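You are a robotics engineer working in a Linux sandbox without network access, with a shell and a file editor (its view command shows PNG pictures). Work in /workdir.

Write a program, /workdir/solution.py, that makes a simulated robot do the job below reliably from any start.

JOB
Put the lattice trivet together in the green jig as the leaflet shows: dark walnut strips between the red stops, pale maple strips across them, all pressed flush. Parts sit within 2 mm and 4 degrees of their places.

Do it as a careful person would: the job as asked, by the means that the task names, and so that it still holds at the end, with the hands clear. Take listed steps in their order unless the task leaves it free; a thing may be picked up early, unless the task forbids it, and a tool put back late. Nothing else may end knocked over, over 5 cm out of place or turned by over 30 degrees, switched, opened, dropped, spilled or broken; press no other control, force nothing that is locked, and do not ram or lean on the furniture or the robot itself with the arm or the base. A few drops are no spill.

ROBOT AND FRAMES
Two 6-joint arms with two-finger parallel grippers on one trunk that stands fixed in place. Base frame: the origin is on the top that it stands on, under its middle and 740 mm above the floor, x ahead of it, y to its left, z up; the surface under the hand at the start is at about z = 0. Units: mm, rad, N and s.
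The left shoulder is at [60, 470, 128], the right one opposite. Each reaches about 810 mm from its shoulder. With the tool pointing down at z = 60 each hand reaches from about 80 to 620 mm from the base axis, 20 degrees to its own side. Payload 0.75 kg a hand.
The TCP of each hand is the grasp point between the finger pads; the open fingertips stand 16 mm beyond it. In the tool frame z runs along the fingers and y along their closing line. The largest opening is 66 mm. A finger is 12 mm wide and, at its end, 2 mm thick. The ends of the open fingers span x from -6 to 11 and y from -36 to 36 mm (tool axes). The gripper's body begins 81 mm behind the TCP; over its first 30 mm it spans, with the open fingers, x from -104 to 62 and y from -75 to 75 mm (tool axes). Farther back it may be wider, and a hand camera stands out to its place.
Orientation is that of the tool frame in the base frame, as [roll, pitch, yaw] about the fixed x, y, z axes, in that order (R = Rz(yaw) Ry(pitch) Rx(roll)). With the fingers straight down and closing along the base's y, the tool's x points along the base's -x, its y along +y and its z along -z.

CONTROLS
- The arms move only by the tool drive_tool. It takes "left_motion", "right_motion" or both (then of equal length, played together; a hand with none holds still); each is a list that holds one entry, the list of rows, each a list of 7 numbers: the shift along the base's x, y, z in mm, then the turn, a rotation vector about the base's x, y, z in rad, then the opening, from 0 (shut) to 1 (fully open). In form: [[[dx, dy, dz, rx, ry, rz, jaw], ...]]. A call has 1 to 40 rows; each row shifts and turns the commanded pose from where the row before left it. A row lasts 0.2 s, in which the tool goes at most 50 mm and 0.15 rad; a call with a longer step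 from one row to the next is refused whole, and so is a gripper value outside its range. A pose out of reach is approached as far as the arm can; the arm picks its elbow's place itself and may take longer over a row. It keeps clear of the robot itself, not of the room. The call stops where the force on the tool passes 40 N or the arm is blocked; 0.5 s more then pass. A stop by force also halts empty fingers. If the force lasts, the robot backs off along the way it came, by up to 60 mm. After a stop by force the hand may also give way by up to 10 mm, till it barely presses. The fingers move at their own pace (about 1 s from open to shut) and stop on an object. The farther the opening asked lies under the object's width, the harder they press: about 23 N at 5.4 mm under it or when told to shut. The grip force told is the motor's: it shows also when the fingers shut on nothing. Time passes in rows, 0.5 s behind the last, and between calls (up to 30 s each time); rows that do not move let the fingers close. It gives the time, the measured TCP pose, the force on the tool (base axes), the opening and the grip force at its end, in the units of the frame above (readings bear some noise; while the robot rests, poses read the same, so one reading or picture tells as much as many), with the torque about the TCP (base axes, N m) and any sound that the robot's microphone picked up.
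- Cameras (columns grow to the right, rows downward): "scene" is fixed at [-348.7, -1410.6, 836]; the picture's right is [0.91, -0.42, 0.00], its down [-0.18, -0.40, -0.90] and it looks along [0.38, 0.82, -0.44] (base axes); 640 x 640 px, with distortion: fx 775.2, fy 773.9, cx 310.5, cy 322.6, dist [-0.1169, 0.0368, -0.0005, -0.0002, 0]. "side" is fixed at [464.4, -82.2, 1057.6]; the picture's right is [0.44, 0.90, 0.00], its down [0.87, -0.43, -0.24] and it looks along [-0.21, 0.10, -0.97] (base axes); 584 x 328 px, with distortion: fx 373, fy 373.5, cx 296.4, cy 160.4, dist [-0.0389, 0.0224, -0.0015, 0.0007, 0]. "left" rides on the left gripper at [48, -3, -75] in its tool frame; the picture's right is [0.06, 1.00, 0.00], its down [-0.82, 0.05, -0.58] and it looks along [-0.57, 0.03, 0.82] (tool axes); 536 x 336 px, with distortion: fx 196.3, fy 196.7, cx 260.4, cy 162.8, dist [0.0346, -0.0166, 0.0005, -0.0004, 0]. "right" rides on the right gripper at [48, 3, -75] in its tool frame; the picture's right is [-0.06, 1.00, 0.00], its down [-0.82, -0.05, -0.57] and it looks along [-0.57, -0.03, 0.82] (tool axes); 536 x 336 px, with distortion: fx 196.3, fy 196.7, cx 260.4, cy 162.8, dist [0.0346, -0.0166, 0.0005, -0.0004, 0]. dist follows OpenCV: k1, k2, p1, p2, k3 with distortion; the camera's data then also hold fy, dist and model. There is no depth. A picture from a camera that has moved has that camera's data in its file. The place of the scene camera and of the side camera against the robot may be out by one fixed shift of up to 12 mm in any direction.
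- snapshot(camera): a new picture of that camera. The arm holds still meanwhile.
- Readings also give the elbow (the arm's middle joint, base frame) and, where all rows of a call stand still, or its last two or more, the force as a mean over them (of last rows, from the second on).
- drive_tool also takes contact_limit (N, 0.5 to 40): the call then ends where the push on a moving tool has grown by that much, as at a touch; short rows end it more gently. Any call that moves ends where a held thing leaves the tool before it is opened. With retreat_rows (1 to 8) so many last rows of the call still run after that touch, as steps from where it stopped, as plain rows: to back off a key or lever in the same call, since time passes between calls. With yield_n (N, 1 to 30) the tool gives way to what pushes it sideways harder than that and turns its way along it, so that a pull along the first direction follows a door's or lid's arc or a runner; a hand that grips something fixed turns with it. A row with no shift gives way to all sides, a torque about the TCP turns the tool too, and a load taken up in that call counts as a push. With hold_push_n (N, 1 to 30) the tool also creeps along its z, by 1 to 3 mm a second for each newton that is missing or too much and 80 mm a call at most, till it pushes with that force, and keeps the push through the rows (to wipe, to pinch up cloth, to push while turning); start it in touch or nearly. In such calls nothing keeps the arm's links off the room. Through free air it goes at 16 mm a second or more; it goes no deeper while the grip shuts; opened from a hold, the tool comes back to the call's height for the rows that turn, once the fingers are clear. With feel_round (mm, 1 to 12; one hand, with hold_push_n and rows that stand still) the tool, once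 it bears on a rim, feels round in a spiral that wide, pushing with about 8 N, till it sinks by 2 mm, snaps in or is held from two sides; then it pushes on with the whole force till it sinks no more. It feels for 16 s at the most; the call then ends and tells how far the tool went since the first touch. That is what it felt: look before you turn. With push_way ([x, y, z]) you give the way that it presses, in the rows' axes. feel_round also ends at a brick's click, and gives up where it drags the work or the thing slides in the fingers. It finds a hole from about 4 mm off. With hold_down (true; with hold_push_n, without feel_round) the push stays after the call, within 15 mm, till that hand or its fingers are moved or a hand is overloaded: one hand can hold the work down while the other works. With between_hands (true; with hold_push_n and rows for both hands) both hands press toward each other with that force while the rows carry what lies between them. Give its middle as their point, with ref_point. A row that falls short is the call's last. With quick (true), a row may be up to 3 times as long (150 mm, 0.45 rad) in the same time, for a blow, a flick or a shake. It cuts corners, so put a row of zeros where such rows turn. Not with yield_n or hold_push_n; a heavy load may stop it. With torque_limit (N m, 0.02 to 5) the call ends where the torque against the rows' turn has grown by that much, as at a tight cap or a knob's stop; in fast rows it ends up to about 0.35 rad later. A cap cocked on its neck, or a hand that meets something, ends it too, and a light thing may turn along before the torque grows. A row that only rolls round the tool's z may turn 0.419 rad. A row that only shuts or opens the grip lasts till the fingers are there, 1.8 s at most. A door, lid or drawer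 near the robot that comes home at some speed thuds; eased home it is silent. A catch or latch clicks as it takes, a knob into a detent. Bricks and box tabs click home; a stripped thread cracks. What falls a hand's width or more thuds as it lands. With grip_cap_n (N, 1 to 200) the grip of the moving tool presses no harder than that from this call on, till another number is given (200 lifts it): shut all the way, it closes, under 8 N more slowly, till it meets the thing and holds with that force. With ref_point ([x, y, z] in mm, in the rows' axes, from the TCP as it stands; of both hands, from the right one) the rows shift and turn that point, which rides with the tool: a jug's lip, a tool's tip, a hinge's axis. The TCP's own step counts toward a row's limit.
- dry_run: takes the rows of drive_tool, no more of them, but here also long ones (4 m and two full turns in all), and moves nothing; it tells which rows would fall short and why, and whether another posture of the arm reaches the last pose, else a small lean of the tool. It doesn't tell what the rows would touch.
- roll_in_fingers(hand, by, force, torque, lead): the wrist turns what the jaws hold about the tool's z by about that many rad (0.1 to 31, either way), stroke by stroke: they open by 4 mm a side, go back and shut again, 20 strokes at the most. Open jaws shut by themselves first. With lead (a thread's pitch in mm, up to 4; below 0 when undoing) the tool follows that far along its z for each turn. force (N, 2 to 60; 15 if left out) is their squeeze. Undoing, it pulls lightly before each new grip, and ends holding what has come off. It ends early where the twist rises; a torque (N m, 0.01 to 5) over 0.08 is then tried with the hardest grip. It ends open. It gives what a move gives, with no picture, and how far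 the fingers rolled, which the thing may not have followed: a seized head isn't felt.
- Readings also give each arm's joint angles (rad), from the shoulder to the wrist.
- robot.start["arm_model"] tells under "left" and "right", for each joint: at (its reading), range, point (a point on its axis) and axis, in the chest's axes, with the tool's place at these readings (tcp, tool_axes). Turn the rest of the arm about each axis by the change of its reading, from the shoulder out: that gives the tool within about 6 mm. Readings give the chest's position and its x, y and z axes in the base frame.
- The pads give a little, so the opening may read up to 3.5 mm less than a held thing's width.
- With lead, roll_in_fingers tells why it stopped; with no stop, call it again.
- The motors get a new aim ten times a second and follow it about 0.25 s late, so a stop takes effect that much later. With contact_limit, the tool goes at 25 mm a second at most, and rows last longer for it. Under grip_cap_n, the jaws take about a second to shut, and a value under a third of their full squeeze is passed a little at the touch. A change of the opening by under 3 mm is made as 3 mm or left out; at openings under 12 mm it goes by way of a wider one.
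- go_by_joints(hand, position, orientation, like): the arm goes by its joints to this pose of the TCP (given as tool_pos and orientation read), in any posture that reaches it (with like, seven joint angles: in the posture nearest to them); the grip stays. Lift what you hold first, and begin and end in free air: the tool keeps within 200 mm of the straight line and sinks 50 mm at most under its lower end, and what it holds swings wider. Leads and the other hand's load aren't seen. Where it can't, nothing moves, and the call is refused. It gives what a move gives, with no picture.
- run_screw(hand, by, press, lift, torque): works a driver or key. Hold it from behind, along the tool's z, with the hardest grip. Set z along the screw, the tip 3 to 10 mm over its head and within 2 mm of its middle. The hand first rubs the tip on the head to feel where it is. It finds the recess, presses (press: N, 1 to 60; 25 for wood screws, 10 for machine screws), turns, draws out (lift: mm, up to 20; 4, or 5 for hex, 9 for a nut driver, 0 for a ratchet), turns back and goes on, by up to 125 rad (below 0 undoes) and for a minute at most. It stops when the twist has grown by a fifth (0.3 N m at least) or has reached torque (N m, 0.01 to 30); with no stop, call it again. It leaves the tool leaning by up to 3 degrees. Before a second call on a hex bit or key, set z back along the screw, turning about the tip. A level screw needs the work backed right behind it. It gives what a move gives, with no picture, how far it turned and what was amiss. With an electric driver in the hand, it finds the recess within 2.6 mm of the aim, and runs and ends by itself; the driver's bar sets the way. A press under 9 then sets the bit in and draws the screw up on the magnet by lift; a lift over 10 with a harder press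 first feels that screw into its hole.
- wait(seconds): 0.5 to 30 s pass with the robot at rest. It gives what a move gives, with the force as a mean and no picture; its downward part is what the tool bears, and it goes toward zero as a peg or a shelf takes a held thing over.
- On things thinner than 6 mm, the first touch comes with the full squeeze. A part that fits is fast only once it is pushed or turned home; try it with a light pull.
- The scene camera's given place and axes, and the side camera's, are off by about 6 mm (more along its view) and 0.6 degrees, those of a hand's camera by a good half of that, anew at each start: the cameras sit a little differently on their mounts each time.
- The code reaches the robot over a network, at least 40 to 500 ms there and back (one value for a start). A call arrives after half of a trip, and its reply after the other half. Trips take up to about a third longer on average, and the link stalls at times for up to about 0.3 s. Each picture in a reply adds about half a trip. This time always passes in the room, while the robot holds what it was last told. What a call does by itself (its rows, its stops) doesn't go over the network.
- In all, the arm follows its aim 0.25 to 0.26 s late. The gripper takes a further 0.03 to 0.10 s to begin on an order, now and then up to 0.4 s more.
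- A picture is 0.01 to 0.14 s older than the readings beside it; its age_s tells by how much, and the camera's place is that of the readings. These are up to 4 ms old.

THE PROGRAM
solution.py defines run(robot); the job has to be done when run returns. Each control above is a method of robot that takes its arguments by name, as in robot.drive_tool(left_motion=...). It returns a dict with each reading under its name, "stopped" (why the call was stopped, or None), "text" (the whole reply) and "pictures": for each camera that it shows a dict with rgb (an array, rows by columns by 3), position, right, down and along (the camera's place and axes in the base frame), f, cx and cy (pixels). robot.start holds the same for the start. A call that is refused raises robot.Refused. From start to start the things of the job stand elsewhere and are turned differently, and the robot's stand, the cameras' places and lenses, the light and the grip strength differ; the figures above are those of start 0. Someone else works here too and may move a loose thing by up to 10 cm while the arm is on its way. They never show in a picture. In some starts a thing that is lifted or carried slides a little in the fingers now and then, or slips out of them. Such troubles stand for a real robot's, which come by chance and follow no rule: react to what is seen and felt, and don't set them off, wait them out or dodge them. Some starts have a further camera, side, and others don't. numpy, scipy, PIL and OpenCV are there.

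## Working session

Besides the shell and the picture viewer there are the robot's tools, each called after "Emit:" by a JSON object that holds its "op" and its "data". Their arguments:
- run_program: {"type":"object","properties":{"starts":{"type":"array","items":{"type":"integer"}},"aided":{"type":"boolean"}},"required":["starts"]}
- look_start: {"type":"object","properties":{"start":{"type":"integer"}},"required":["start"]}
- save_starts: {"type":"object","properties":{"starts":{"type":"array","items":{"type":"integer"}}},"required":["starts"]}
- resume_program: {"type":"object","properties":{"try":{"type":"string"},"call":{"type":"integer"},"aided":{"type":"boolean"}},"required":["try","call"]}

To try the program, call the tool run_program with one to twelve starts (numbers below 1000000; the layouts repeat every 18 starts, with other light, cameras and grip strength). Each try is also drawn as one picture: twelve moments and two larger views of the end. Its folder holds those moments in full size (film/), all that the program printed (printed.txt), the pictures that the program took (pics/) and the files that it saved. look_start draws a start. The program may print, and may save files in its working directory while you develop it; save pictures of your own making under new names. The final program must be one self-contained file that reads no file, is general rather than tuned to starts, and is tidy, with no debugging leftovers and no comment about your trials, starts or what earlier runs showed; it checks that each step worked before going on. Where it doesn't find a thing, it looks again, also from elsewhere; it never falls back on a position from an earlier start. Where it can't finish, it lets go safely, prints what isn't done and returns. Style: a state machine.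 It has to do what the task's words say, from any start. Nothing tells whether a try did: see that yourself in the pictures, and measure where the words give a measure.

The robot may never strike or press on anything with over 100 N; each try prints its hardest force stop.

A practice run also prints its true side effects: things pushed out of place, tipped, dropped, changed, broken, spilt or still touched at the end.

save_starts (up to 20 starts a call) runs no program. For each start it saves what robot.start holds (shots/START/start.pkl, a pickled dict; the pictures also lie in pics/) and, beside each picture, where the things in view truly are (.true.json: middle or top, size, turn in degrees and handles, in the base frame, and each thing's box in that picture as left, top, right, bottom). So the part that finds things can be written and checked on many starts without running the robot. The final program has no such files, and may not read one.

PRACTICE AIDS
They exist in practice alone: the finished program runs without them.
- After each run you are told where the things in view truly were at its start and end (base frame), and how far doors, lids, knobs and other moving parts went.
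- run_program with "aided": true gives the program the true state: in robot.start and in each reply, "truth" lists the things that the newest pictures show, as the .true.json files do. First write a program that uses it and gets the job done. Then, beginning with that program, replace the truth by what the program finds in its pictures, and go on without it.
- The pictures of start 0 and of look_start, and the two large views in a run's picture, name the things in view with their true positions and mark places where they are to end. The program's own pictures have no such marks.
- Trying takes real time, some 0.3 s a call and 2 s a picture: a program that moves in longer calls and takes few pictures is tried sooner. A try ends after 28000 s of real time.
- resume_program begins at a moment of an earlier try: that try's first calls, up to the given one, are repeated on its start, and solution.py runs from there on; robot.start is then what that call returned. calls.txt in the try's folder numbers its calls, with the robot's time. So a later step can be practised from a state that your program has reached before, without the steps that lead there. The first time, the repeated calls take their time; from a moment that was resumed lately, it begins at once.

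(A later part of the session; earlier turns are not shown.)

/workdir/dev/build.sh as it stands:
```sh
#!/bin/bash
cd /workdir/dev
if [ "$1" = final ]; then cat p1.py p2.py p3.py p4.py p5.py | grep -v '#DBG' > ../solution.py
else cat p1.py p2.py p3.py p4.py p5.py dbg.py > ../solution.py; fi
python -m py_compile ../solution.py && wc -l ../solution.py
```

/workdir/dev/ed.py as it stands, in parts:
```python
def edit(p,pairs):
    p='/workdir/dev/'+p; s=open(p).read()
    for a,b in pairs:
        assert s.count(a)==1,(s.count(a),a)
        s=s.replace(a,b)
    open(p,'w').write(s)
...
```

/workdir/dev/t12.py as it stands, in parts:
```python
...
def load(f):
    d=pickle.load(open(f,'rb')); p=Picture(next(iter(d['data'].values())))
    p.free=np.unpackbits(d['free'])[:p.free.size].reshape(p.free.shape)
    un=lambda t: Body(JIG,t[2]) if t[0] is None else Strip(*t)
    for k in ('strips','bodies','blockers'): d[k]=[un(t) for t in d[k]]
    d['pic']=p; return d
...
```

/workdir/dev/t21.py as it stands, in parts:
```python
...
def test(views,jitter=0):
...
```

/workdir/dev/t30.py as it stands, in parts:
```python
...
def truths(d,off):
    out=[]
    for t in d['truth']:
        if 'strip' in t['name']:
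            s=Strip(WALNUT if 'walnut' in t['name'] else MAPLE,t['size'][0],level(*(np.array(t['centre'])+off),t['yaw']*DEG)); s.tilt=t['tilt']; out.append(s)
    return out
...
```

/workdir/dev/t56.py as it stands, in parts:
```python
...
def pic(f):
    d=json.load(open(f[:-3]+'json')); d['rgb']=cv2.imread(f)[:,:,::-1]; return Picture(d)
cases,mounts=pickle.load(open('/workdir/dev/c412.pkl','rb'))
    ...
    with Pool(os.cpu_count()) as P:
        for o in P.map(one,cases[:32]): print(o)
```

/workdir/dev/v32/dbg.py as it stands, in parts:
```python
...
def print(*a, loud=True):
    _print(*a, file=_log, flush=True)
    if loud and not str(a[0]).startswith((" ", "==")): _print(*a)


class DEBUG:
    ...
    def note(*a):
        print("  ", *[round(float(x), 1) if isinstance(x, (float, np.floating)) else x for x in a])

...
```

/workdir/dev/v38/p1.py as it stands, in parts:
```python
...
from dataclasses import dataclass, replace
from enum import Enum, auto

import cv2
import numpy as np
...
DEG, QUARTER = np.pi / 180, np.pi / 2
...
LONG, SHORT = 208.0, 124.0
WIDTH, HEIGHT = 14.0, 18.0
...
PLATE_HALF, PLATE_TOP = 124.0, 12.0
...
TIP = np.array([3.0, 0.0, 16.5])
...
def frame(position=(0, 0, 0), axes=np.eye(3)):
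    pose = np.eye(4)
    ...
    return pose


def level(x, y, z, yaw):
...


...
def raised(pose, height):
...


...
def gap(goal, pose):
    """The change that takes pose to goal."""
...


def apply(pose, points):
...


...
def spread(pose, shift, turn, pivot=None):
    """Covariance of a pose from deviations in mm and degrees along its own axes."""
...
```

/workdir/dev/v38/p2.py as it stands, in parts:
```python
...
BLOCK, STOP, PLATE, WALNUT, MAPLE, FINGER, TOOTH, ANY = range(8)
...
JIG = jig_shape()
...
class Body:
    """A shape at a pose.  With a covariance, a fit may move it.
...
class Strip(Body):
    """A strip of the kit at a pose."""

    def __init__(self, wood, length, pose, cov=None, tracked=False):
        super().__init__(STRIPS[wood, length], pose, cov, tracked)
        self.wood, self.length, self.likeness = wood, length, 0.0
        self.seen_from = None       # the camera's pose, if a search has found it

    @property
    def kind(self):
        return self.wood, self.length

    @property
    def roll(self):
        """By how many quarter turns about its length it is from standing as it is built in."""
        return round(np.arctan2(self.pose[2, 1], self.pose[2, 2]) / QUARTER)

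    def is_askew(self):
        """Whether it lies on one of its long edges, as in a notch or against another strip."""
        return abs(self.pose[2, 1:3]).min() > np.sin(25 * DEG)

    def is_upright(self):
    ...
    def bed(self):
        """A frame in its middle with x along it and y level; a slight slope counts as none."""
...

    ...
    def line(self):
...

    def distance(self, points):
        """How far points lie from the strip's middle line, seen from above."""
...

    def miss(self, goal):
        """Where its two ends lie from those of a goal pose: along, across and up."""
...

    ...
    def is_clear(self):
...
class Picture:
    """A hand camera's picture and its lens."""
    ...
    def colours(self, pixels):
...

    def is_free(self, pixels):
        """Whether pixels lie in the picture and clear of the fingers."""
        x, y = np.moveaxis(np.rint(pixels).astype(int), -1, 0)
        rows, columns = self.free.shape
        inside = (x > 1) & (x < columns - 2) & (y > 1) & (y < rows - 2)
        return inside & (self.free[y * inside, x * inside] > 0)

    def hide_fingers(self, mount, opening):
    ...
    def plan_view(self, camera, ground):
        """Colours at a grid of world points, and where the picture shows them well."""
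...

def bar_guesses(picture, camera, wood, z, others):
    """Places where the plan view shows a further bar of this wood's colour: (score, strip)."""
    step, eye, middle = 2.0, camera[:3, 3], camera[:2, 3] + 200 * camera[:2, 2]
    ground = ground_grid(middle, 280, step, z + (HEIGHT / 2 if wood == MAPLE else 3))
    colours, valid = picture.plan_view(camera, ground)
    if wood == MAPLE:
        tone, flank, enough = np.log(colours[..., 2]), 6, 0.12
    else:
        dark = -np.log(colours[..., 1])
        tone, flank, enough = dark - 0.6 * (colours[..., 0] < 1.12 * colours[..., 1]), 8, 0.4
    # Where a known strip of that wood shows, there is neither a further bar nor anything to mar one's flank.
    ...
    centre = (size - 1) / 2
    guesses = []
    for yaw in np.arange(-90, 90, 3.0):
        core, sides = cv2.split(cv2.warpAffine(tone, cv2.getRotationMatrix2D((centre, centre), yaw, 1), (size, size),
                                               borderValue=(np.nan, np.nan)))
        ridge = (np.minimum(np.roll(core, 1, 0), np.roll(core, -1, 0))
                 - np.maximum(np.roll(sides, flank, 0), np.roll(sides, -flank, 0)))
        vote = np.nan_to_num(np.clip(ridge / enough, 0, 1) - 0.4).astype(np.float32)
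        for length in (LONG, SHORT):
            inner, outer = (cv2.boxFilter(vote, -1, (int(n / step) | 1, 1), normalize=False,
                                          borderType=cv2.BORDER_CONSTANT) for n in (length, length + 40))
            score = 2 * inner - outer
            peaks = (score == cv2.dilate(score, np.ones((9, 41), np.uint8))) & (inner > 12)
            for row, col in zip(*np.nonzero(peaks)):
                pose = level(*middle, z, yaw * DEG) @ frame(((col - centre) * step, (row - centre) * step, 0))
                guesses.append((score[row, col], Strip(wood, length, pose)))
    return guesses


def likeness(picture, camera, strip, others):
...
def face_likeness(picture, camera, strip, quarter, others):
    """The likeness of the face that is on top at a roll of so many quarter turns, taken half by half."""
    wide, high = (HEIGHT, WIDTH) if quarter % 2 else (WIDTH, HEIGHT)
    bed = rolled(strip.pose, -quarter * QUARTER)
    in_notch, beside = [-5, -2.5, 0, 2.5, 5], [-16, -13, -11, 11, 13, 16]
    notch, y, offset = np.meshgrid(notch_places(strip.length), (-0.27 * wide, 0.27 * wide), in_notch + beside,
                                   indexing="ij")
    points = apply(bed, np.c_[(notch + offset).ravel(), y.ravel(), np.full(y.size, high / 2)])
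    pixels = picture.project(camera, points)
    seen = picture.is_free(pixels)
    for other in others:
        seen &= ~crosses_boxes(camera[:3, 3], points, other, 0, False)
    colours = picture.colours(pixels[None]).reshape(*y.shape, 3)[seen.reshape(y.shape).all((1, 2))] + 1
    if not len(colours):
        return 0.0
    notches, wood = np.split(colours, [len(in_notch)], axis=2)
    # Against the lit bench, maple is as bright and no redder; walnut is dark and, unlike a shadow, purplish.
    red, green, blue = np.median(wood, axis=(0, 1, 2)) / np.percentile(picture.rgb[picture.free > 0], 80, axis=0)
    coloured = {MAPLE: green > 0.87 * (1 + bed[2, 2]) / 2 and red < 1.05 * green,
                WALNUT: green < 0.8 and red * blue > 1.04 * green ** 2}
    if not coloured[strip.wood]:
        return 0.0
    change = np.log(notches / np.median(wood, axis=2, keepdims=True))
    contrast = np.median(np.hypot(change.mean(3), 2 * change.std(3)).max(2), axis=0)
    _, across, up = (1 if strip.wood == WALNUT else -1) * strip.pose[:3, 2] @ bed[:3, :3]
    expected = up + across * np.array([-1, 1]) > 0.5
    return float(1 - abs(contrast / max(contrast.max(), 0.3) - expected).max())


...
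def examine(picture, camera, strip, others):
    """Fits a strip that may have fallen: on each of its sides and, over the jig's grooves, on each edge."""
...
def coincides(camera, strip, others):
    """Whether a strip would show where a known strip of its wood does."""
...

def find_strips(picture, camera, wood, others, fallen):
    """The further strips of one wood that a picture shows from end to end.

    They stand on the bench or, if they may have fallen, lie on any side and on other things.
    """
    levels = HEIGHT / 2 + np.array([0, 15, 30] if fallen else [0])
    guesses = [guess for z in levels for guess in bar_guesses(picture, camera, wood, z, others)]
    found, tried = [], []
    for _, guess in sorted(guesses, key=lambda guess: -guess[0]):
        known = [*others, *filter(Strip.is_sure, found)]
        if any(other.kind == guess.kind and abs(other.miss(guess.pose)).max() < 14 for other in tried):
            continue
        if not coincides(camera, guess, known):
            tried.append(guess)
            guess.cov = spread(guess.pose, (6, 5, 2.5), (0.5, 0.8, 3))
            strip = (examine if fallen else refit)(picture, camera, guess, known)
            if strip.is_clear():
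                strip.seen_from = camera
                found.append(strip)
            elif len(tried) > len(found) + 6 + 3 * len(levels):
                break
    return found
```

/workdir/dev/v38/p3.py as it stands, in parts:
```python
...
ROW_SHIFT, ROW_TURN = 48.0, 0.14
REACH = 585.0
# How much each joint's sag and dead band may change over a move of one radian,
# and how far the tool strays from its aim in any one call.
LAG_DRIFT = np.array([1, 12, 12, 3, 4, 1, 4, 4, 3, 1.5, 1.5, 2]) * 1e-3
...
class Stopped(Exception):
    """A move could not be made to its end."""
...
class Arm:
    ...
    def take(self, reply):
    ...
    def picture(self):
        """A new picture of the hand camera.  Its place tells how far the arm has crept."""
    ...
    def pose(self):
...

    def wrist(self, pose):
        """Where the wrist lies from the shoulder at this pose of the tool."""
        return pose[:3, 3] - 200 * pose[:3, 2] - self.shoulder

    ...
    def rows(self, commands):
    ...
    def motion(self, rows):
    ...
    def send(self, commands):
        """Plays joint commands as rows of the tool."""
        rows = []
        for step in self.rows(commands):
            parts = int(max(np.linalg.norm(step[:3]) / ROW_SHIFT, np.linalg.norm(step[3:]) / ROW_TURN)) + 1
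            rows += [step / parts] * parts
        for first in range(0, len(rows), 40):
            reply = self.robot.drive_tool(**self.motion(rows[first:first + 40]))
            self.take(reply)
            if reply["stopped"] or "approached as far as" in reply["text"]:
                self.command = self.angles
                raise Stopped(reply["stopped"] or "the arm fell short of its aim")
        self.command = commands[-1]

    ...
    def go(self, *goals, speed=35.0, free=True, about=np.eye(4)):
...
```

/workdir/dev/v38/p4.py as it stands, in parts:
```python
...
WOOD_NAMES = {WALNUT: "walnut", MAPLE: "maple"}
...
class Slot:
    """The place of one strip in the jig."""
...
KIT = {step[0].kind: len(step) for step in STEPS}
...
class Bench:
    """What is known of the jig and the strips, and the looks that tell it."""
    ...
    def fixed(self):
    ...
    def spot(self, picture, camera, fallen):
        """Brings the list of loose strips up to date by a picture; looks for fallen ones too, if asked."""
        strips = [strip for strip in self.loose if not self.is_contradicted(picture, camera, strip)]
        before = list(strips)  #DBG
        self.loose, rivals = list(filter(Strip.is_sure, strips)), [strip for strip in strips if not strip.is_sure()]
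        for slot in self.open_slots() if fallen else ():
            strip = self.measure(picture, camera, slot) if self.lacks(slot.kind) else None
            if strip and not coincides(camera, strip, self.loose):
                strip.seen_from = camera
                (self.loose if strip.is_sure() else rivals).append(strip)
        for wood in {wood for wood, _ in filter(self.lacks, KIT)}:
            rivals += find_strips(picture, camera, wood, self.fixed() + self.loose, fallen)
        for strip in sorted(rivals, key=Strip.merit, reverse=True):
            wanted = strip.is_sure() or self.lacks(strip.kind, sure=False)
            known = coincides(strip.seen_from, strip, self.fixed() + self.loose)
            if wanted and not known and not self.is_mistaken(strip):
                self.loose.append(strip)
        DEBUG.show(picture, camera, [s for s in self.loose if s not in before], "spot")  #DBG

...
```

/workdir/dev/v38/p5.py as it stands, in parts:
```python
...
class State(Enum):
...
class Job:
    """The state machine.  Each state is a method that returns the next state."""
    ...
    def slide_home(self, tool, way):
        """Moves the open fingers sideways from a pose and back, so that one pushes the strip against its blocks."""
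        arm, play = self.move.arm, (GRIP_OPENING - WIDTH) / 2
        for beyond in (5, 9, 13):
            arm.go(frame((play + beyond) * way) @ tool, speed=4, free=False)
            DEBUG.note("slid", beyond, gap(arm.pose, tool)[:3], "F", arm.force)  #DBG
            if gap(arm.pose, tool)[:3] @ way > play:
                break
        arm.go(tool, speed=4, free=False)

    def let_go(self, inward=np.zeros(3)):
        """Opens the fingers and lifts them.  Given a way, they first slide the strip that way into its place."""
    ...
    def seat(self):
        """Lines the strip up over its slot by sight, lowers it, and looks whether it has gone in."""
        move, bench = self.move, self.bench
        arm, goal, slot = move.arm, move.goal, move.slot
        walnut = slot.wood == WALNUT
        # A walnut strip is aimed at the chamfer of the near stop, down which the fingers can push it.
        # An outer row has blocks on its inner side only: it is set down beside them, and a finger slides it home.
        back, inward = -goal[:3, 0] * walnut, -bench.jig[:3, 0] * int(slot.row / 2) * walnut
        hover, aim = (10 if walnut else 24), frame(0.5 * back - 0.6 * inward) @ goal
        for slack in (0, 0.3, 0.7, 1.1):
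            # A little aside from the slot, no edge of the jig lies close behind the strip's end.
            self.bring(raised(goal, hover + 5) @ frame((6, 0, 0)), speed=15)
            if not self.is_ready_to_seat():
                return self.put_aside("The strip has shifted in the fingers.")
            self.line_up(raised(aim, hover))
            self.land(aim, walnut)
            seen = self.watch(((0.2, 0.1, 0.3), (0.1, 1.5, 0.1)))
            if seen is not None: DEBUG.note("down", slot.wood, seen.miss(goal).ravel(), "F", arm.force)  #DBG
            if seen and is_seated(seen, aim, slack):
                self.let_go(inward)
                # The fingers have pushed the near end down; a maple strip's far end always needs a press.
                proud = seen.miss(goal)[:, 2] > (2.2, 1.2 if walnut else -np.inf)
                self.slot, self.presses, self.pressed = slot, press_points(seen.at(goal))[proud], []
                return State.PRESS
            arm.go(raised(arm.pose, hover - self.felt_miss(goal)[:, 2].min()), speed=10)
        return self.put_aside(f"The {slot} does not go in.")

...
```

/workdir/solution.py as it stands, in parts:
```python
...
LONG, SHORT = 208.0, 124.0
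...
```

```bash
cd /workdir && grep -n "def truths" -A16 dev/t30.py | cut -c1-220; cat > dev/t58.py <<'E'
__name__='x'; exec(open('/workdir/dev/t30.py').read())
def two(f):
    d=load(f); P,C=d['pic'],d['camera']
    if not d['truth']: return []
    jig=d['bodies'][0].pose
    off=np.array([jig[0,3]-min((271,321,371),key=lambda v:abs(v-jig[0,3])),jig[1,3]-min((-170,-120,-70,-20,30),key=lambda v:abs(v-jig[1,3])),0])
    T=truths(d,off); O=d['bodies']+d['blockers']
    T=[t for t in T if P.plan_view(C,t.line()[None])[1].all() and np.linalg.norm(t.pose[:2,3]-C[:2,3]-200*C[:2,2],np.inf)<200 and not any(o.shape is t.shape and abs(o.miss(t.pose)).max()<12 for o in O)]
    ref=np.percentile(P.rgb[P.free>0],80,axis=0); out=[]
    for wood in {t.wood for t in T}:
        gs=sorted([g for z in (9,24,39) for g in bar_guesses(P,C,wood,z,O)],key=lambda g:-g[0]); rows=[]; tried=[]
        for sc,g in gs[:500]:
            if any(o.kind==g.kind and abs(o.miss(g.pose)).max()<14 for o in tried) or coincides(C,g,O): continue
            tried.append(g)
            pts=g.line()+(0,0,9 if wood==MAPLE else 3); c,v=P.plan_view(C,pts[None])
            hit=[i for i,t in enumerate(T) if t.kind==g.kind and np.linalg.norm(g.pose[:2,3]-t.pose[:2,3])<25 and abs(g.miss(t.pose)[:,1]).max()<18]
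            rows.append((sc,g.length,c[0]/ref,v[0],hit))
            if len(rows)>=70: break
        out.append((f,wood,[(i,t.length,t.tilt,t.pose[2,3]) for i,t in enumerate(T) if t.wood==wood],rows))
    return out
__name__='__main__'
import multiprocessing as mp
two.__module__='__main__'; sys.modules['__main__'].two=two
fs=[f for f in sorted(glob.glob('/workdir/runs/02[1-8]*/d*spot.pkl')+glob.glob('/workdir/runs/03*/d*spot.pkl')) if int(f.split('/d')[-1][:3])>22]
fs=fs[::3]; print(len(fs)); cv2.setNumThreads(1)
with mp.Pool(2) as p: R=sum(p.map(two,fs,4),[])
pickle.dump(R,open('/workdir/tmp/G.pkl','wb')); print(len(R))
E
time OMP_NUM_THREADS=1 timeout 570 python dev/t58.py
```

```text
2:def truths(d,off):
3-    out=[]
4-    for t in d['truth']:
5-        if 'strip' in t['name']:
6-            s=Strip(WALNUT if 'walnut' in t['name'] else MAPLE,t['size'][0],level(*(np.array(t['centre'])+off),t['yaw']*DEG)); s.tilt=t['tilt']; out.append(s)
7-    return out
8-def others_of(d): return [b if b.shape is JIG else b.at(b.pose,None,True) for b in d['bodies']]
9-if sys.argv[1:]==['a']:
10-  ims=[]
11-  for n in (58,59,60,61,122):
12-    d=load(f'/workdir/runs/021_start39/d{n:03d}spot.pkl'); P,C=d['pic'],d['camera']
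13-    T=[s for s in truths(d,(-1.7,-5.3,0)) if abs(s.pose[0,3]-385)<5][0]
14-    O=[b for b in others_of(d) if b.shape is JIG or abs(b.pose[0,3]-411)<3]
15-    G=bar_guesses(P,C,WALNUT,24,O)
16-    print(n,[(i,l,round(T.distance(Strip(WALNUT,l,p).line()).max())) for i,(l,p) in enumerate(G) if T.distance(Strip(WALNUT,l,p).line()).max()<15][:4], 'coinc',coincides(C,T,O))
17-    for q in range(4):
18-        g=refit(P,C,T.at(rolled(T.pose,q*QUARTER),spread(T.pose,(6,5,3.5),(4,2.5,3))),O)
653
263
real	1m16.223s
user	2m24.330s
sys	0m2.122s
```

```bash
cd /workdir && cat > dev/t59.py <<'E'
import pickle,numpy as np,sys
np.set_printoptions(precision=2,suppress=True,linewidth=200)
R=pickle.load(open('/workdir/tmp/G.pkl','rb'))
def feat(row):
    sc,l,c,v,hit=row
    return np.median(c[v],axis=0) if v.any() else np.full(3,np.nan)
for wood in (3,4):
    tr=[];fa=[]
    for f,w,T,rows in R:
        if w!=wood: continue
        seen=set()
        for r in rows:
            if r[4] and not set(r[4])<=seen: seen|=set(r[4]); tr.append(feat(r))
        fa+=[feat(r) for r in rows[:20] if not r[4]]
    for name,a in (('true',np.array(tr)),('false',np.array(fa))):
        r,g,b=a.T; print(wood,name,len(a))
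        for k,v in (('g',g),('rb/gg',r*b/g/g),('r/g',r/g),('b/g',b/g),('b/r',b/r)): print('   ',k,np.nanpercentile(v,[0,1,5,25,50,75,95,99,100]))
def ranks(test):
    for wood in (3,4):
        out=[]
        for f,w,T,rows in R:
            if w!=wood: continue
            rows=[r for r in rows if test(w,r)]
            for t in T:
                out.append(next((k for k,r in enumerate(rows) if t[0] in r[4]),99))
        out=np.array(out); print('  wood',wood,len(out),[(n,int((out<n).sum())) for n in (1,3,7,16,30,99)])
ranks(lambda w,r:True)
def t1(w,r,p=1.04,gm=0.87,rm=1.05):
    red,g,b=feat(r)
    return (g<0.8 and red*b>p*g*g) if w==3 else (g>gm and red<rm*g)
ranks(t1); ranks(lambda w,r:t1(w,r,1.02,0.75,1.05)); ranks(lambda w,r:t1(w,r,1.08,0.87*0.85,1.03))
E
python dev/t59.py
```

```text
3 true 168
    g [0.22 0.25 0.29 0.42 0.46 0.5  0.56 0.61 0.65]
    rb/gg [0.98 0.99 1.04 1.13 1.16 1.18 1.21 1.24 1.27]
    r/g [0.96 1.03 1.07 1.12 1.16 1.18 1.23 1.25 1.26]
    b/g [0.85 0.89 0.92 0.97 1.   1.03 1.07 1.11 1.15]
    b/r [0.72 0.73 0.77 0.83 0.87 0.91 0.97 1.07 1.12]
3 false 2922
    g [0.2  0.24 0.31 0.45 0.54 0.67 0.84 1.03 1.11]
    rb/gg [0.58 0.75 0.82 0.96 1.   1.12 1.19 1.23 1.28]
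    r/g [0.76 0.79 0.86 1.01 1.06 1.13 1.2  1.24 1.28]
    b/g [0.5  0.84 0.88 0.93 0.96 1.01 1.07 1.11 1.24]
    b/r [0.43 0.72 0.78 0.85 0.9  0.96 1.18 1.33 1.4 ]
4 true 123
    g [0.56 0.97 1.04 1.11 1.14 1.19 1.25 1.29 1.3 ]
    rb/gg [0.94 0.95 0.97 0.99 1.01 1.02 1.05 1.09 1.13]
    r/g [0.89 0.9  0.91 0.93 0.94 0.95 0.98 1.   1.11]
    b/g [0.89 0.99 1.02 1.05 1.07 1.09 1.13 1.15 1.16]
    b/r [0.8  1.   1.05 1.11 1.15 1.17 1.23 1.25 1.27]
4 false 1465
    g [0.32 0.45 0.5  0.79 0.97 1.15 1.23 1.27 1.3 ]
    rb/gg [0.77 0.79 0.93 0.97 1.   1.02 1.1  1.16 1.23]
    r/g [0.76 0.78 0.9  0.94 0.97 1.02 1.14 1.18 1.21]
    b/g [0.83 0.88 0.92 0.96 1.01 1.07 1.13 1.15 1.2 ]
    b/r [0.7  0.78 0.83 0.94 1.04 1.15 1.24 1.31 1.33]
  wood 3 198 [(1, 64), (3, 76), (7, 100), (16, 127), (30, 148), (99, 168)]
  wood 4 127 [(1, 69), (3, 86), (7, 102), (16, 122), (30, 124), (99, 124)]
  wood 3 198 [(1, 100), (3, 127), (7, 145), (16, 157), (30, 165), (99, 165)]
  wood 4 127 [(1, 81), (3, 98), (7, 103), (16, 123), (30, 123), (99, 123)]
  wood 3 198 [(1, 95), (3, 125), (7, 142), (16, 156), (30, 164), (99, 165)]
  wood 4 127 [(1, 81), (3, 97), (7, 104), (16, 122), (30, 124), (99, 124)]
  wood 3 198 [(1, 109), (3, 132), (7, 149), (16, 156), (30, 162), (99, 162)]
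  wood 4 127 [(1, 81), (3, 98), (7, 104), (16, 123), (30, 124), (99, 124)]
```

```bash
cd /workdir && cat > /tmp/e1.py <<'E'
exec(open('/workdir/dev/ed.py').read())
edit('p1.py',[("from enum import Enum, auto\n","from enum import Enum, auto\nfrom functools import cached_property\n")])
edit('p2.py',[
('''    def is_free(self, pixels):
''','''    @cached_property
    def bench_colour(self):
        return np.percentile(self.rgb[self.free > 0], 80, axis=0)

    def is_wood(self, wood, colours, light=1.0):
        """Whether most of the colours are those of a wood, on a face that gets this share of the light."""
        # Against the lit bench, maple is as bright and no redder; walnut is dark and, unlike a shadow, purplish.
        red, green, blue = np.median(colours.reshape(-1, 3), axis=0) / self.bench_colour
        if wood == MAPLE:
            return green > 0.87 * light and red < 1.05 * green
        return green < 0.8 and red * blue > 1.04 * green ** 2

    def is_free(self, pixels):
'''),
('''    # Against the lit bench, maple is as bright and no redder; walnut is dark and, unlike a shadow, purplish.
    red, green, blue = np.median(wood, axis=(0, 1, 2)) / np.percentile(picture.rgb[picture.free > 0], 80, axis=0)
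    coloured = {MAPLE: green > 0.87 * (1 + bed[2, 2]) / 2 and red < 1.05 * green,
                WALNUT: green < 0.8 and red * blue > 1.04 * green ** 2}
    if not coloured[strip.wood]:
''','''    if not picture.is_wood(strip.wood, wood, (1 + bed[2, 2]) / 2):
'''),
('''    """Places where the plan view shows a further bar of this wood's colour: (score, strip)."""
''','''    """Places where the plan view shows a further bar, as (score, strip); one of the wood's colour scores most."""
'''),
('''                pose = level(*middle, z, yaw * DEG) @ frame(((col - centre) * step, (row - centre) * step, 0))
                guesses.append((score[row, col], Strip(wood, length, pose)))
''','''                pose = level(*middle, z, yaw * DEG) @ frame(((col - centre) * step, (row - centre) * step, 0))
                strip = Strip(wood, length, pose)
                along, _ = picture.plan_view(camera, strip.line()[None] + (0, 0, ground[0, 0, 2] - z))
                guesses.append((score[row, col] + 100 * picture.is_wood(wood, along, 0.85), strip))
'''),
])
edit('p3.py',[
("REACH = 585.0\n","REACH = 585.0\nMOST_FORCE = 35.0       # near its own limit the robot takes back what it was told\n"),
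('''            if reply["stopped"] or "approached as far as" in reply["text"]:
                self.command = self.angles
                raise Stopped(reply["stopped"] or "the arm fell short of its aim")
''','''            trouble = (reply["stopped"] or self.load > MOST_FORCE and "the hand is caught on something"
                       or "approached as far as" in reply["text"] and "the arm fell short of its aim")
            if trouble:
                self.command = self.angles
                raise Stopped(trouble)
'''),
('''    def wrist(self, pose):
''','''    @property
    def load(self):
        return np.linalg.norm(self.force)

    def wrist(self, pose):
'''),
])
edit('p5.py',[
('''        for beyond in (5, 9, 13):
''','''        # At the height of the strip's middle the fingertips are well above the blocks.
        now, tool = (raised(pose, PLATE_TOP + HEIGHT / 2 - apply(pose, TIP)[2]) for pose in (arm.pose, tool))
        DEBUG.note("tipz", apply(arm.pose, TIP)[2], "width", arm.width)  #DBG
        arm.go(now, speed=4, free=False)
        for beyond in (5, 9, 13):
'''),
("            if gap(arm.pose, tool)[:3] @ way > play:\n","            if gap(arm.pose, tool)[:3] @ way > play or arm.load > 20:\n"),
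('''                self.let_go(inward)
''','''                self.lost = [seen]      # till the fingers are clear of it
                self.let_go(inward)
                self.lost = []
'''),
])
E
python /tmp/e1.py && dev/build.sh && awk 'length>120' solution.py | grep -v DBG | grep -v "^ *\(print\|pickle\|t = \|allb\|blockers\|stages\|k = \|tools\|arm.go\|if roll\|for p\|\"\"\|im = \)" | head; sed -i 's/cases\[:32\]/cases[:40]/; s/^    gs=sorted.*$/    gs=[]/' dev/t56.py; OMP_NUM_THREADS=1 timeout 550 python dev/t56.py | cut -c1-110 | tr '\n' ' ' | sed 's/ \([0-9]\{3\} \[\)/\n\1/g'
```

```text
2001 ../solution.py
348 [ 269.21 -203.16  165.44]   found 124.0 [ 232.63 -105.78   15.34] hd 44 slope 7.8 roll -97 sup 0.99 n 105 like 0.93 ends (True, True) tr
354 [268.69 -19.13 150.13]
359 [ 302.35 -112.92  200.8 ]   found 124.0 [ 232.09 -105.87   14.8 ] hd 44 slope 7.6 roll -97 sup 1.00 n 125 like 0.87 ends (True, True) tr
368 [ 377.18 -123.53  182.89]   found 124.0 [ 228.83 -105.31   11.81] hd 44 slope 7.3 roll -98 sup 1.00 n 103 like 0.92 ends (True, True) tr
371 [384.12 -98.57 188.69]   found 208.0 [ 371.79 -164.06   19.59] hd -1 slope -1.5 roll -42 sup 0.82 n 135 like 0.69 ends (True, True) t   found 208.0 [ 372.53 -121.38   21.89] hd -0 slope -0.4 roll 0 sup 0.93 n 103 like 0.83 ends (True, True) tr 
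374 [ 435.7  -129.87  188.86]
377 [ 302.2  -126.98  250.84]   found 124.0 [ 232.01 -105.88   14.79] hd 44 slope 7.7 roll -97 sup 1.00 n 127 like 0.94 ends (True, True) tr
381 [ 283.1  -200.18  223.98]   found 124.0 [ 232.58 -105.71   15.03] hd 44 slope 7.7 roll -96 sup 1.00 n 95 like 0.96 ends (True, True) tr 
387 [299.58 -46.76 218.38]
390 [ 254.96 -363.1   327.04]
397 [ 317.99 -488.55  322.87]
406 [256.36 117.52 324.45]
409 [318.95 243.88 320.91]   found 124.0 [290.43 253.15  24.12] hd 15 slope 4.1 roll 2 sup 0.91 n 130 like 0.71 ends (True, True) tr True   found 124.0 [284.81 252.81   3.93] hd 15 slope 1.5 roll -1 sup 1.00 n 131 like 0.97 ends (True, True) tr Fal
419 [196.86 116.95 327.44]
440 [ 319.91 -368.2   322.26]   found 124.0 [ 233.29 -107.3    17.29] hd 46 slope 4.6 roll -96 sup 1.00 n 120 like 0.91 ends (True, True) tr
444 [ 190.11 -187.53  324.65]   found 124.0 [ 232.14 -106.33   18.5 ] hd 44 slope 2.0 roll -97 sup 0.89 n 135 like 0.92 ends (True, True) tr
447 [ 202.7  -355.81  324.83]   found 124.0 [ 232.61 -108.33   18.56] hd 45 slope 5.9 roll -96 sup 1.00 n 124 like 0.92 ends (True, True) tr
454 [ 300.87 -136.12  322.  ]
457 [ 294.32 -107.93  323.32]
460 [207.74 -48.77 318.36]   found 124.0 [ 232.41 -106.2    17.54] hd 44 slope 10.2 roll -95 sup 0.89 n 145 like 0.97 ends (True, True) t
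463 [323.59   2.48 323.54]
471 [302.   149.3  316.39]
545 [ 308.82 -128.37  192.09]   found 124.0 [ 238.35 -109.57    1.66] hd 55 slope 2.0 roll -162 sup 0.84 n 85 like 0.63 ends (True, True) tr   found 124.0 [ 231.12 -107.05   14.2 ] hd 53 slope 6.8 roll -97 sup 1.00 n 120 like 0.87 ends (True, True) tr
568 [ 307.77 -127.39  192.04]   found 124.0 [ 230.99 -107.03   13.9 ] hd 53 slope 6.6 roll -97 sup 1.00 n 117 like 0.88 ends (True, True) tr
581 [ 280.75 -207.54  183.01]   found 124.0 [ 232.   -107.2    14.99] hd 53 slope 7.1 roll -98 sup 0.98 n 108 like 0.88 ends (True, True) tr
606 [ 316.97 -488.65  324.09]
609 [ 255.73 -354.88  322.76]   found 124.0 [ 233.44 -113.75   23.45] hd 55 slope 3.6 roll -96 sup 1.00 n 131 like 0.96 ends (True, True) tr
621 [257.47 117.55 324.39]   found 124.0 [235.58 -98.79  23.24] hd 51 slope 4.4 roll -101 sup 0.84 n 130 like 0.98 ends (True, True) tr T
624 [318.16 245.39 320.94]
634 [197.83 116.89 327.55]
645 [ 604.5  -291.25  329.62]   found 124.0 [ 366.11 -259.91   26.65] hd -36 slope -3.2 roll 97 sup 0.98 n 112 like 0.94 ends (True, True) t
661 [ 320.89 -367.43  321.31]   found 124.0 [ 234.62 -113.99   23.28] hd 56 slope 2.6 roll -97 sup 0.99 n 130 like 0.93 ends (True, True) tr
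664 [ 190.74 -186.57  323.62]   found 124.0 [ 231.   -108.21   19.17] hd 53 slope 4.7 roll -99 sup 0.81 n 138 like 0.64 ends (True, True) tr
667 [ 304.67 -134.5   322.56]
670 [ 294.07 -106.91  322.07]
673 [208.83 -49.65 319.35]
676 [324.16   3.27 322.87]
685 [304.38 150.78 317.28]   found 124.0 [241.14 -82.72  37.02] hd 52 slope 5.1 roll -95 sup 0.82 n 119 like 0.98 ends (True, True) tr Tr
688 [316.06 272.32 326.57]
694 [255.03 140.64 323.63]   found 124.0 [235.49 -90.01  33.38] hd 53 slope 8.0 roll -101 sup 0.88 n 124 like 0.98 ends (True, True) tr T 
```

```bash
cd /workdir && cat > dev/t60.py <<'E'
__name__='x'; exec(open('/workdir/dev/t56.py').read())
def two(c):
    n,h,f,cam=c
    p=pic(f); p.hide_fingers(mounts[h],66)
    others=[Body(JIG,jig)]+[Slot(WALNUT,r).strip(jig) for r in ((0,1,-1) if n<540 else (0,1,-1,-2))]+([Strip(WALNUT,SHORT,level(284,255,9,15*DEG))] if n<540 else [])
    gs=sorted([g for z in (9,24,39) for g in bar_guesses(p,cam,WALNUT,z,others)],key=lambda g:-g[0]); tried=[]; out=''
    for sc,g in gs:
        if any(o.kind==g.kind and abs(o.miss(g.pose)).max()<14 for o in tried) or coincides(cam,g,others): continue
        tried.append(g); near=g.distance(np.array([231,-108,0]))<35
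        if near and g.length==SHORT:
            g.cov=spread(g.pose,(6,5,2.5),(0.5,0.8,3)); s=examine(p,cam,g,others); out+='+' if s.is_clear() else 's'
        else: out+='l' if near else ('.' if g.length==SHORT else ':')
        if len(tried)>40 or out[-1]=='+': break
    return f'{n} {out}'
__name__='__main__'; two.__module__='__main__'; sys.modules['__main__'].two=two; cv2.setNumThreads(1)
with Pool(2) as P: print('\n'.join(P.map(two,[c for c in cases[:40] if c[0] in (354,374,387,390,397,406,409,419,454,457,463,471,606,624,634,667,670,673,676,688)])))
E
OMP_NUM_THREADS=1 timeout 550 python dev/t60.py
```

```text
354 ::::.:::::s.:ls:.:.::.::::::l::::::::s::l
374 ::sl.sslsl::::::ll..:::l.:..lss:::::l:s:s
387 :..:.ls:l:s::::l.s:l.:ss::lls:llss.:ls.:.
390 :lss:lslsl:llls:l::llls+
397 ::....:.::.::::.:::::.::.::l.+
406 llslll+
409 ..::..:..:.:l.lsl.ls:::l+
419 .l:.:::.:lssss.:ls::s..lll...:..:.:::..::
454 ...::::ls:::lsls::::..l.:l:l::.:..:.:..::
457 :::..::::::::.:..:.l+
463 ::::.l.l:ll:.sss...l:l:ll.l.ls.l.llslss::
471 .:....:....s.::ll.:::+
606 .:..:.:.::.::::l+
624 ..:....:.:..:.::::.lssll...::.s.:ls:.:.::
634 :.::....:::...:.:.sls.ss::..:...:.::.:::.
667 ...:l::sls:::s::l:l:..::::::l:::.:..:..:.
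670 ::..:::.::.::..:s:ll..s+
673 ss::s.::s:s:.:..:...:.:.:.:.:.:.:.:.:.::.
676 :::....s.s.s:.ll:ssl::l::.s.:lsll....:..:
688 ....::.....:...:.s::l.::::............:::
```

```bash
cd /workdir && cat > /tmp/e2.py <<'E'
exec(open('/workdir/dev/ed.py').read())
edit('p2.py',[
('def bar_guesses(picture, camera, wood, z, others):','def bar_guesses(picture, camera, wood, lengths, z, others):'),
('''        for length in (LONG, SHORT):
            inner, outer''','''        for length in lengths:
            inner, outer'''),
('''def find_strips(picture, camera, wood, others, fallen):
    """The further strips of one wood that a picture shows from end to end.
''','''def find_strips(picture, camera, wood, lengths, others, fallen):
    """The further strips of one wood and of these lengths that a picture shows from end to end.
'''),
('bar_guesses(picture, camera, wood, z, others)]','bar_guesses(picture, camera, wood, lengths, z, others)]'),
])
edit('p4.py',[
('''        for wood in {wood for wood, _ in filter(self.lacks, KIT)}:
            rivals += find_strips(picture, camera, wood, self.fixed() + self.loose, fallen)
''','''        for wood, kinds in itertools.groupby(filter(self.lacks, KIT), key=lambda kind: kind[0]):
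            lengths = [length for _, length in kinds]
            rivals += find_strips(picture, camera, wood, lengths, self.fixed() + self.loose, fallen)
'''),
])
E
python /tmp/e2.py && dev/build.sh && cat > dev/t61.py <<'E'
# old vs new spot() on dumped pictures
import sys,importlib.util,pickle,glob,time,numpy as np,cv2,multiprocessing as mp
def mod(path,name):
    s=importlib.util.spec_from_file_location(name,path); m=importlib.util.module_from_spec(s); sys.modules[name]=m; s.loader.exec_module(m); return m
open('/workdir/tmp/new.py','w').write(''.join(l for i in range(1,6) for l in open(f'/workdir/dev/p{i}.py') if '#DBG' not in l))
M=[mod('/workdir/dev/v38/solution.py','old'),mod('/workdir/tmp/new.py','new')]
def two(f):
    d=pickle.load(open(f,'rb')); n=int(f.split('/d')[-1][:3]); out=[]
    if not d['truth']: return None
    jig=d['bodies'][0][2]
    off=np.array([jig[0,3]-min((271,321,371),key=lambda v:abs(v-jig[0,3])),jig[1,3]-min((-170,-120,-70,-20,30),key=lambda v:abs(v-jig[1,3])),0])
    for m in M:
        p=m.Picture(next(iter(d['data'].values()))); p.free=np.unpackbits(d['free'])[:p.free.size].reshape(p.free.shape)
        b=m.Bench([]); b.jig=jig
        b.filled=[s for st in m.STEPS for s in st if any(t[0]==s.wood and np.allclose(t[2],s.strip(jig).pose) for t in d['bodies'][1:])]
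        b.loose=[m.Strip(*t) for t in d['blockers']]; before=list(b.loose); t0=time.time()
        b.spot(p,d['camera'],n>22)
        good=bad=0
        for s in b.loose:
            if s in before: continue
            ok=any(m.WOOD_NAMES[s.wood] in t['name'] and t['size'][0]==s.length and np.linalg.norm((np.array(t['centre'])+off-s.pose[:3,3])[:2])<16 for t in d['truth'])
            good+=ok; bad+=not ok
        out.append((good,bad,time.time()-t0))
    return f,n,out
if __name__=='__main__':
    cv2.setNumThreads(1)
    fs=sorted(glob.glob('/workdir/runs/02[4-8]*/d*spot.pkl')+glob.glob('/workdir/runs/03*/d*spot.pkl'))
    fs=fs[int(sys.argv[1])::int(sys.argv[2])]
    with mp.Pool(2) as p: R=[r for r in p.map(two,fs,2) if r]
    for name,sel in (('first',[r for r in R if r[1]<=22]),('later',[r for r in R if r[1]>22])):
        print(name,len(sel),np.sum([r[2] for r in sel],0).round().tolist())
    for f,n,o in R:
        if o[1][0]<o[0][0] or o[1][1]>o[0][1]: print(f[14:],[x[:2] for x in o])
E
time OMP_NUM_THREADS=1 timeout 570 python dev/t61.py 0 12
```

```text
2002 ../solution.py
real	9m30.012s
user	0m0.460s
sys	0m0.050s
```

```bash
cd /workdir && pkill -f t61.py; (OMP_NUM_THREADS=1 nohup python dev/t61.py 0 12 > tmp/t61.out 2>&1 &) ; cat >> dev/dbg.py <<'E'


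RESUME = None
if RESUME:
    _cal = Job.calibrate
    def calibrate(self):
        if not self.setbacks:
            for arm in self.arms:
                arm.opening = 66; arm.take(self.robot.drive_tool(**arm.motion([np.r_[0, 0, 8, 0, 0, 0]] * 5)))
                self.robot.start["pictures"][arm.hand] = self.robot.snapshot(camera=arm.hand)["pictures"][arm.hand]
        state = _cal(self)
        self.bench.filled, self.setbacks = [Slot(*s) for s in RESUME], [0]
        return state
    Job.calibrate = calibrate
    _init = Job.__init__
    def init(self, robot):
        robot.start.setdefault("pictures", {})
        for hand in ("left", "right"):
            robot.start["pictures"][hand] = robot.snapshot(camera=hand)["pictures"][hand]
        _init(self, robot)
    Job.__init__ = init
    _plan = Job.plan
    def plan(self):
        return State.FINISH if len(self.bench.filled) >= 5 and not self.unchecked else _plan(self)
    Job.plan = plan
E
sed -i 's/^RESUME = None/RESUME = [(WALNUT, 0), (WALNUT, 1), (WALNUT, -1)]/' dev/dbg.py; dev/build.sh
```

```text
2027 ../solution.py
```

Emit:
{"op": "resume_program", "data": {"try": "039_start412", "call": 333, "aided": true}}

```text
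start 412: the program ran to its end; ended at 879 s after 185 calls; force stops 3, the hardest at 41 N; side effects: trivet maple2 is still touched; picture: runs/046_start412/film.png
truly, at the start (base frame, mm): long walnut strip middle [317.0, 37.0, 9.0], turned 8.0 degrees; long walnut strip middle [380.0, 133.0, 9.0], turned 3.0 degrees; long walnut strip middle [355.0, 185.0, 9.0], turned -3.0 degrees; short walnut strip middle [292.0, 87.0, 9.0], turned 2.0 degrees; short walnut strip middle [284.0, 255.0, 9.0], turned 15.0 degrees; long maple strip middle [348.0, -288.0, 9.0], turned 1.0 degrees; long maple strip middle [475.0, -381.0, 9.0], turned 2.0 degrees; long maple strip middle [348.0, -434.0, 9.0], turned 11.0 degrees; short maple strip middle [302.0, -337.0, 9.0], turned -2.0 degrees; short maple strip middle [486.0, -545.0, 9.0], turned 7.0 degrees; leaflet middle [623.0, -55.0, 133.0], turned -92.0 degrees; buffing cloth middle [390.0, 415.0, 21.0], its own corners [[401.0, 412.0, 1.0], [413.0, 489.0, 1.0], [317.0, 429.0, 1.0], [355.0, 295.0, 10.0]], 19% lying open
truly, at the end (base frame, mm): long walnut strip middle [329.0, -120.0, 21.0], turned 90.0 degrees; long walnut strip middle [371.0, -120.0, 21.0], turned -90.0 degrees; long walnut strip middle [413.0, -120.0, 21.0], turned -90.0 degrees; short walnut strip middle [169.0, -301.0, 7.0], turned -95.0 degrees; short walnut strip middle [284.0, 255.0, 9.0], turned 15.0 degrees; long maple strip middle [341.0, -290.0, 9.0], turned 2.0 degrees; long maple strip middle [475.0, -381.0, 9.0], turned 2.0 degrees; long maple strip middle [348.0, -434.0, 9.0], turned 11.0 degrees; short maple strip middle [302.0, -337.0, 9.0], turned -2.0 degrees; short maple strip middle [486.0, -545.0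, 9.0], turned 7.0 degrees; buffing cloth middle [390.0, 415.0, 21.0], its own corners [[401.0, 412.0, 1.0], [413.0, 489.0, 1.0], [317.0, 429.0, 1.0], [355.0, 295.0, 10.0]], 19% lying open; cork rubbing block middle [516.0, 760.0, 25.0], turned -70.0 degrees
SET_ASIDE: the hand is caught on something
The strip is put aside.
SET_ASIDE: the hand is caught on something
The strip is put aside.
SET_ASIDE: the hand is caught on something
The strip is put aside.
SET_ASIDE: stopped in row 6 (right hand): the force on the tool passed its limit at 40 N (the readings are from after the stop); the commanded pose is now the measured one
The strip is put aside.
SET_ASIDE: the hand is caught on something
The strip is put aside.
SET_ASIDE: stopped in row 6 (right hand): the force on the tool passed its limit at 40 N (the readings are from after the stop); the commanded pose is now the measured one
The strip is put aside.
SET_ASIDE: the hand is caught on something
The strip is put aside.
SET_ASIDE: the hand is caught on something
The strip is put aside.
SET_ASIDE: stopped in row 6 (right hand): the force on the tool passed its limit at 41 N (the readings are from after the stop); the commanded pose is now the measured one
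Giving up.
Not done: the long walnut strip in row +0.
Not done: the long walnut strip in row -1.
Not done: the long walnut strip in row +1.
Not done: the short walnut strip in row -2.
Not done: the short walnut strip in row +2.
Not done: the long maple strip in row +0.
Not done: the long maple strip in row -1.
Not done: the long maple strip in row +1.
Not done: the short maple strip in row -2.
Not done: the short maple strip in row +2.
```

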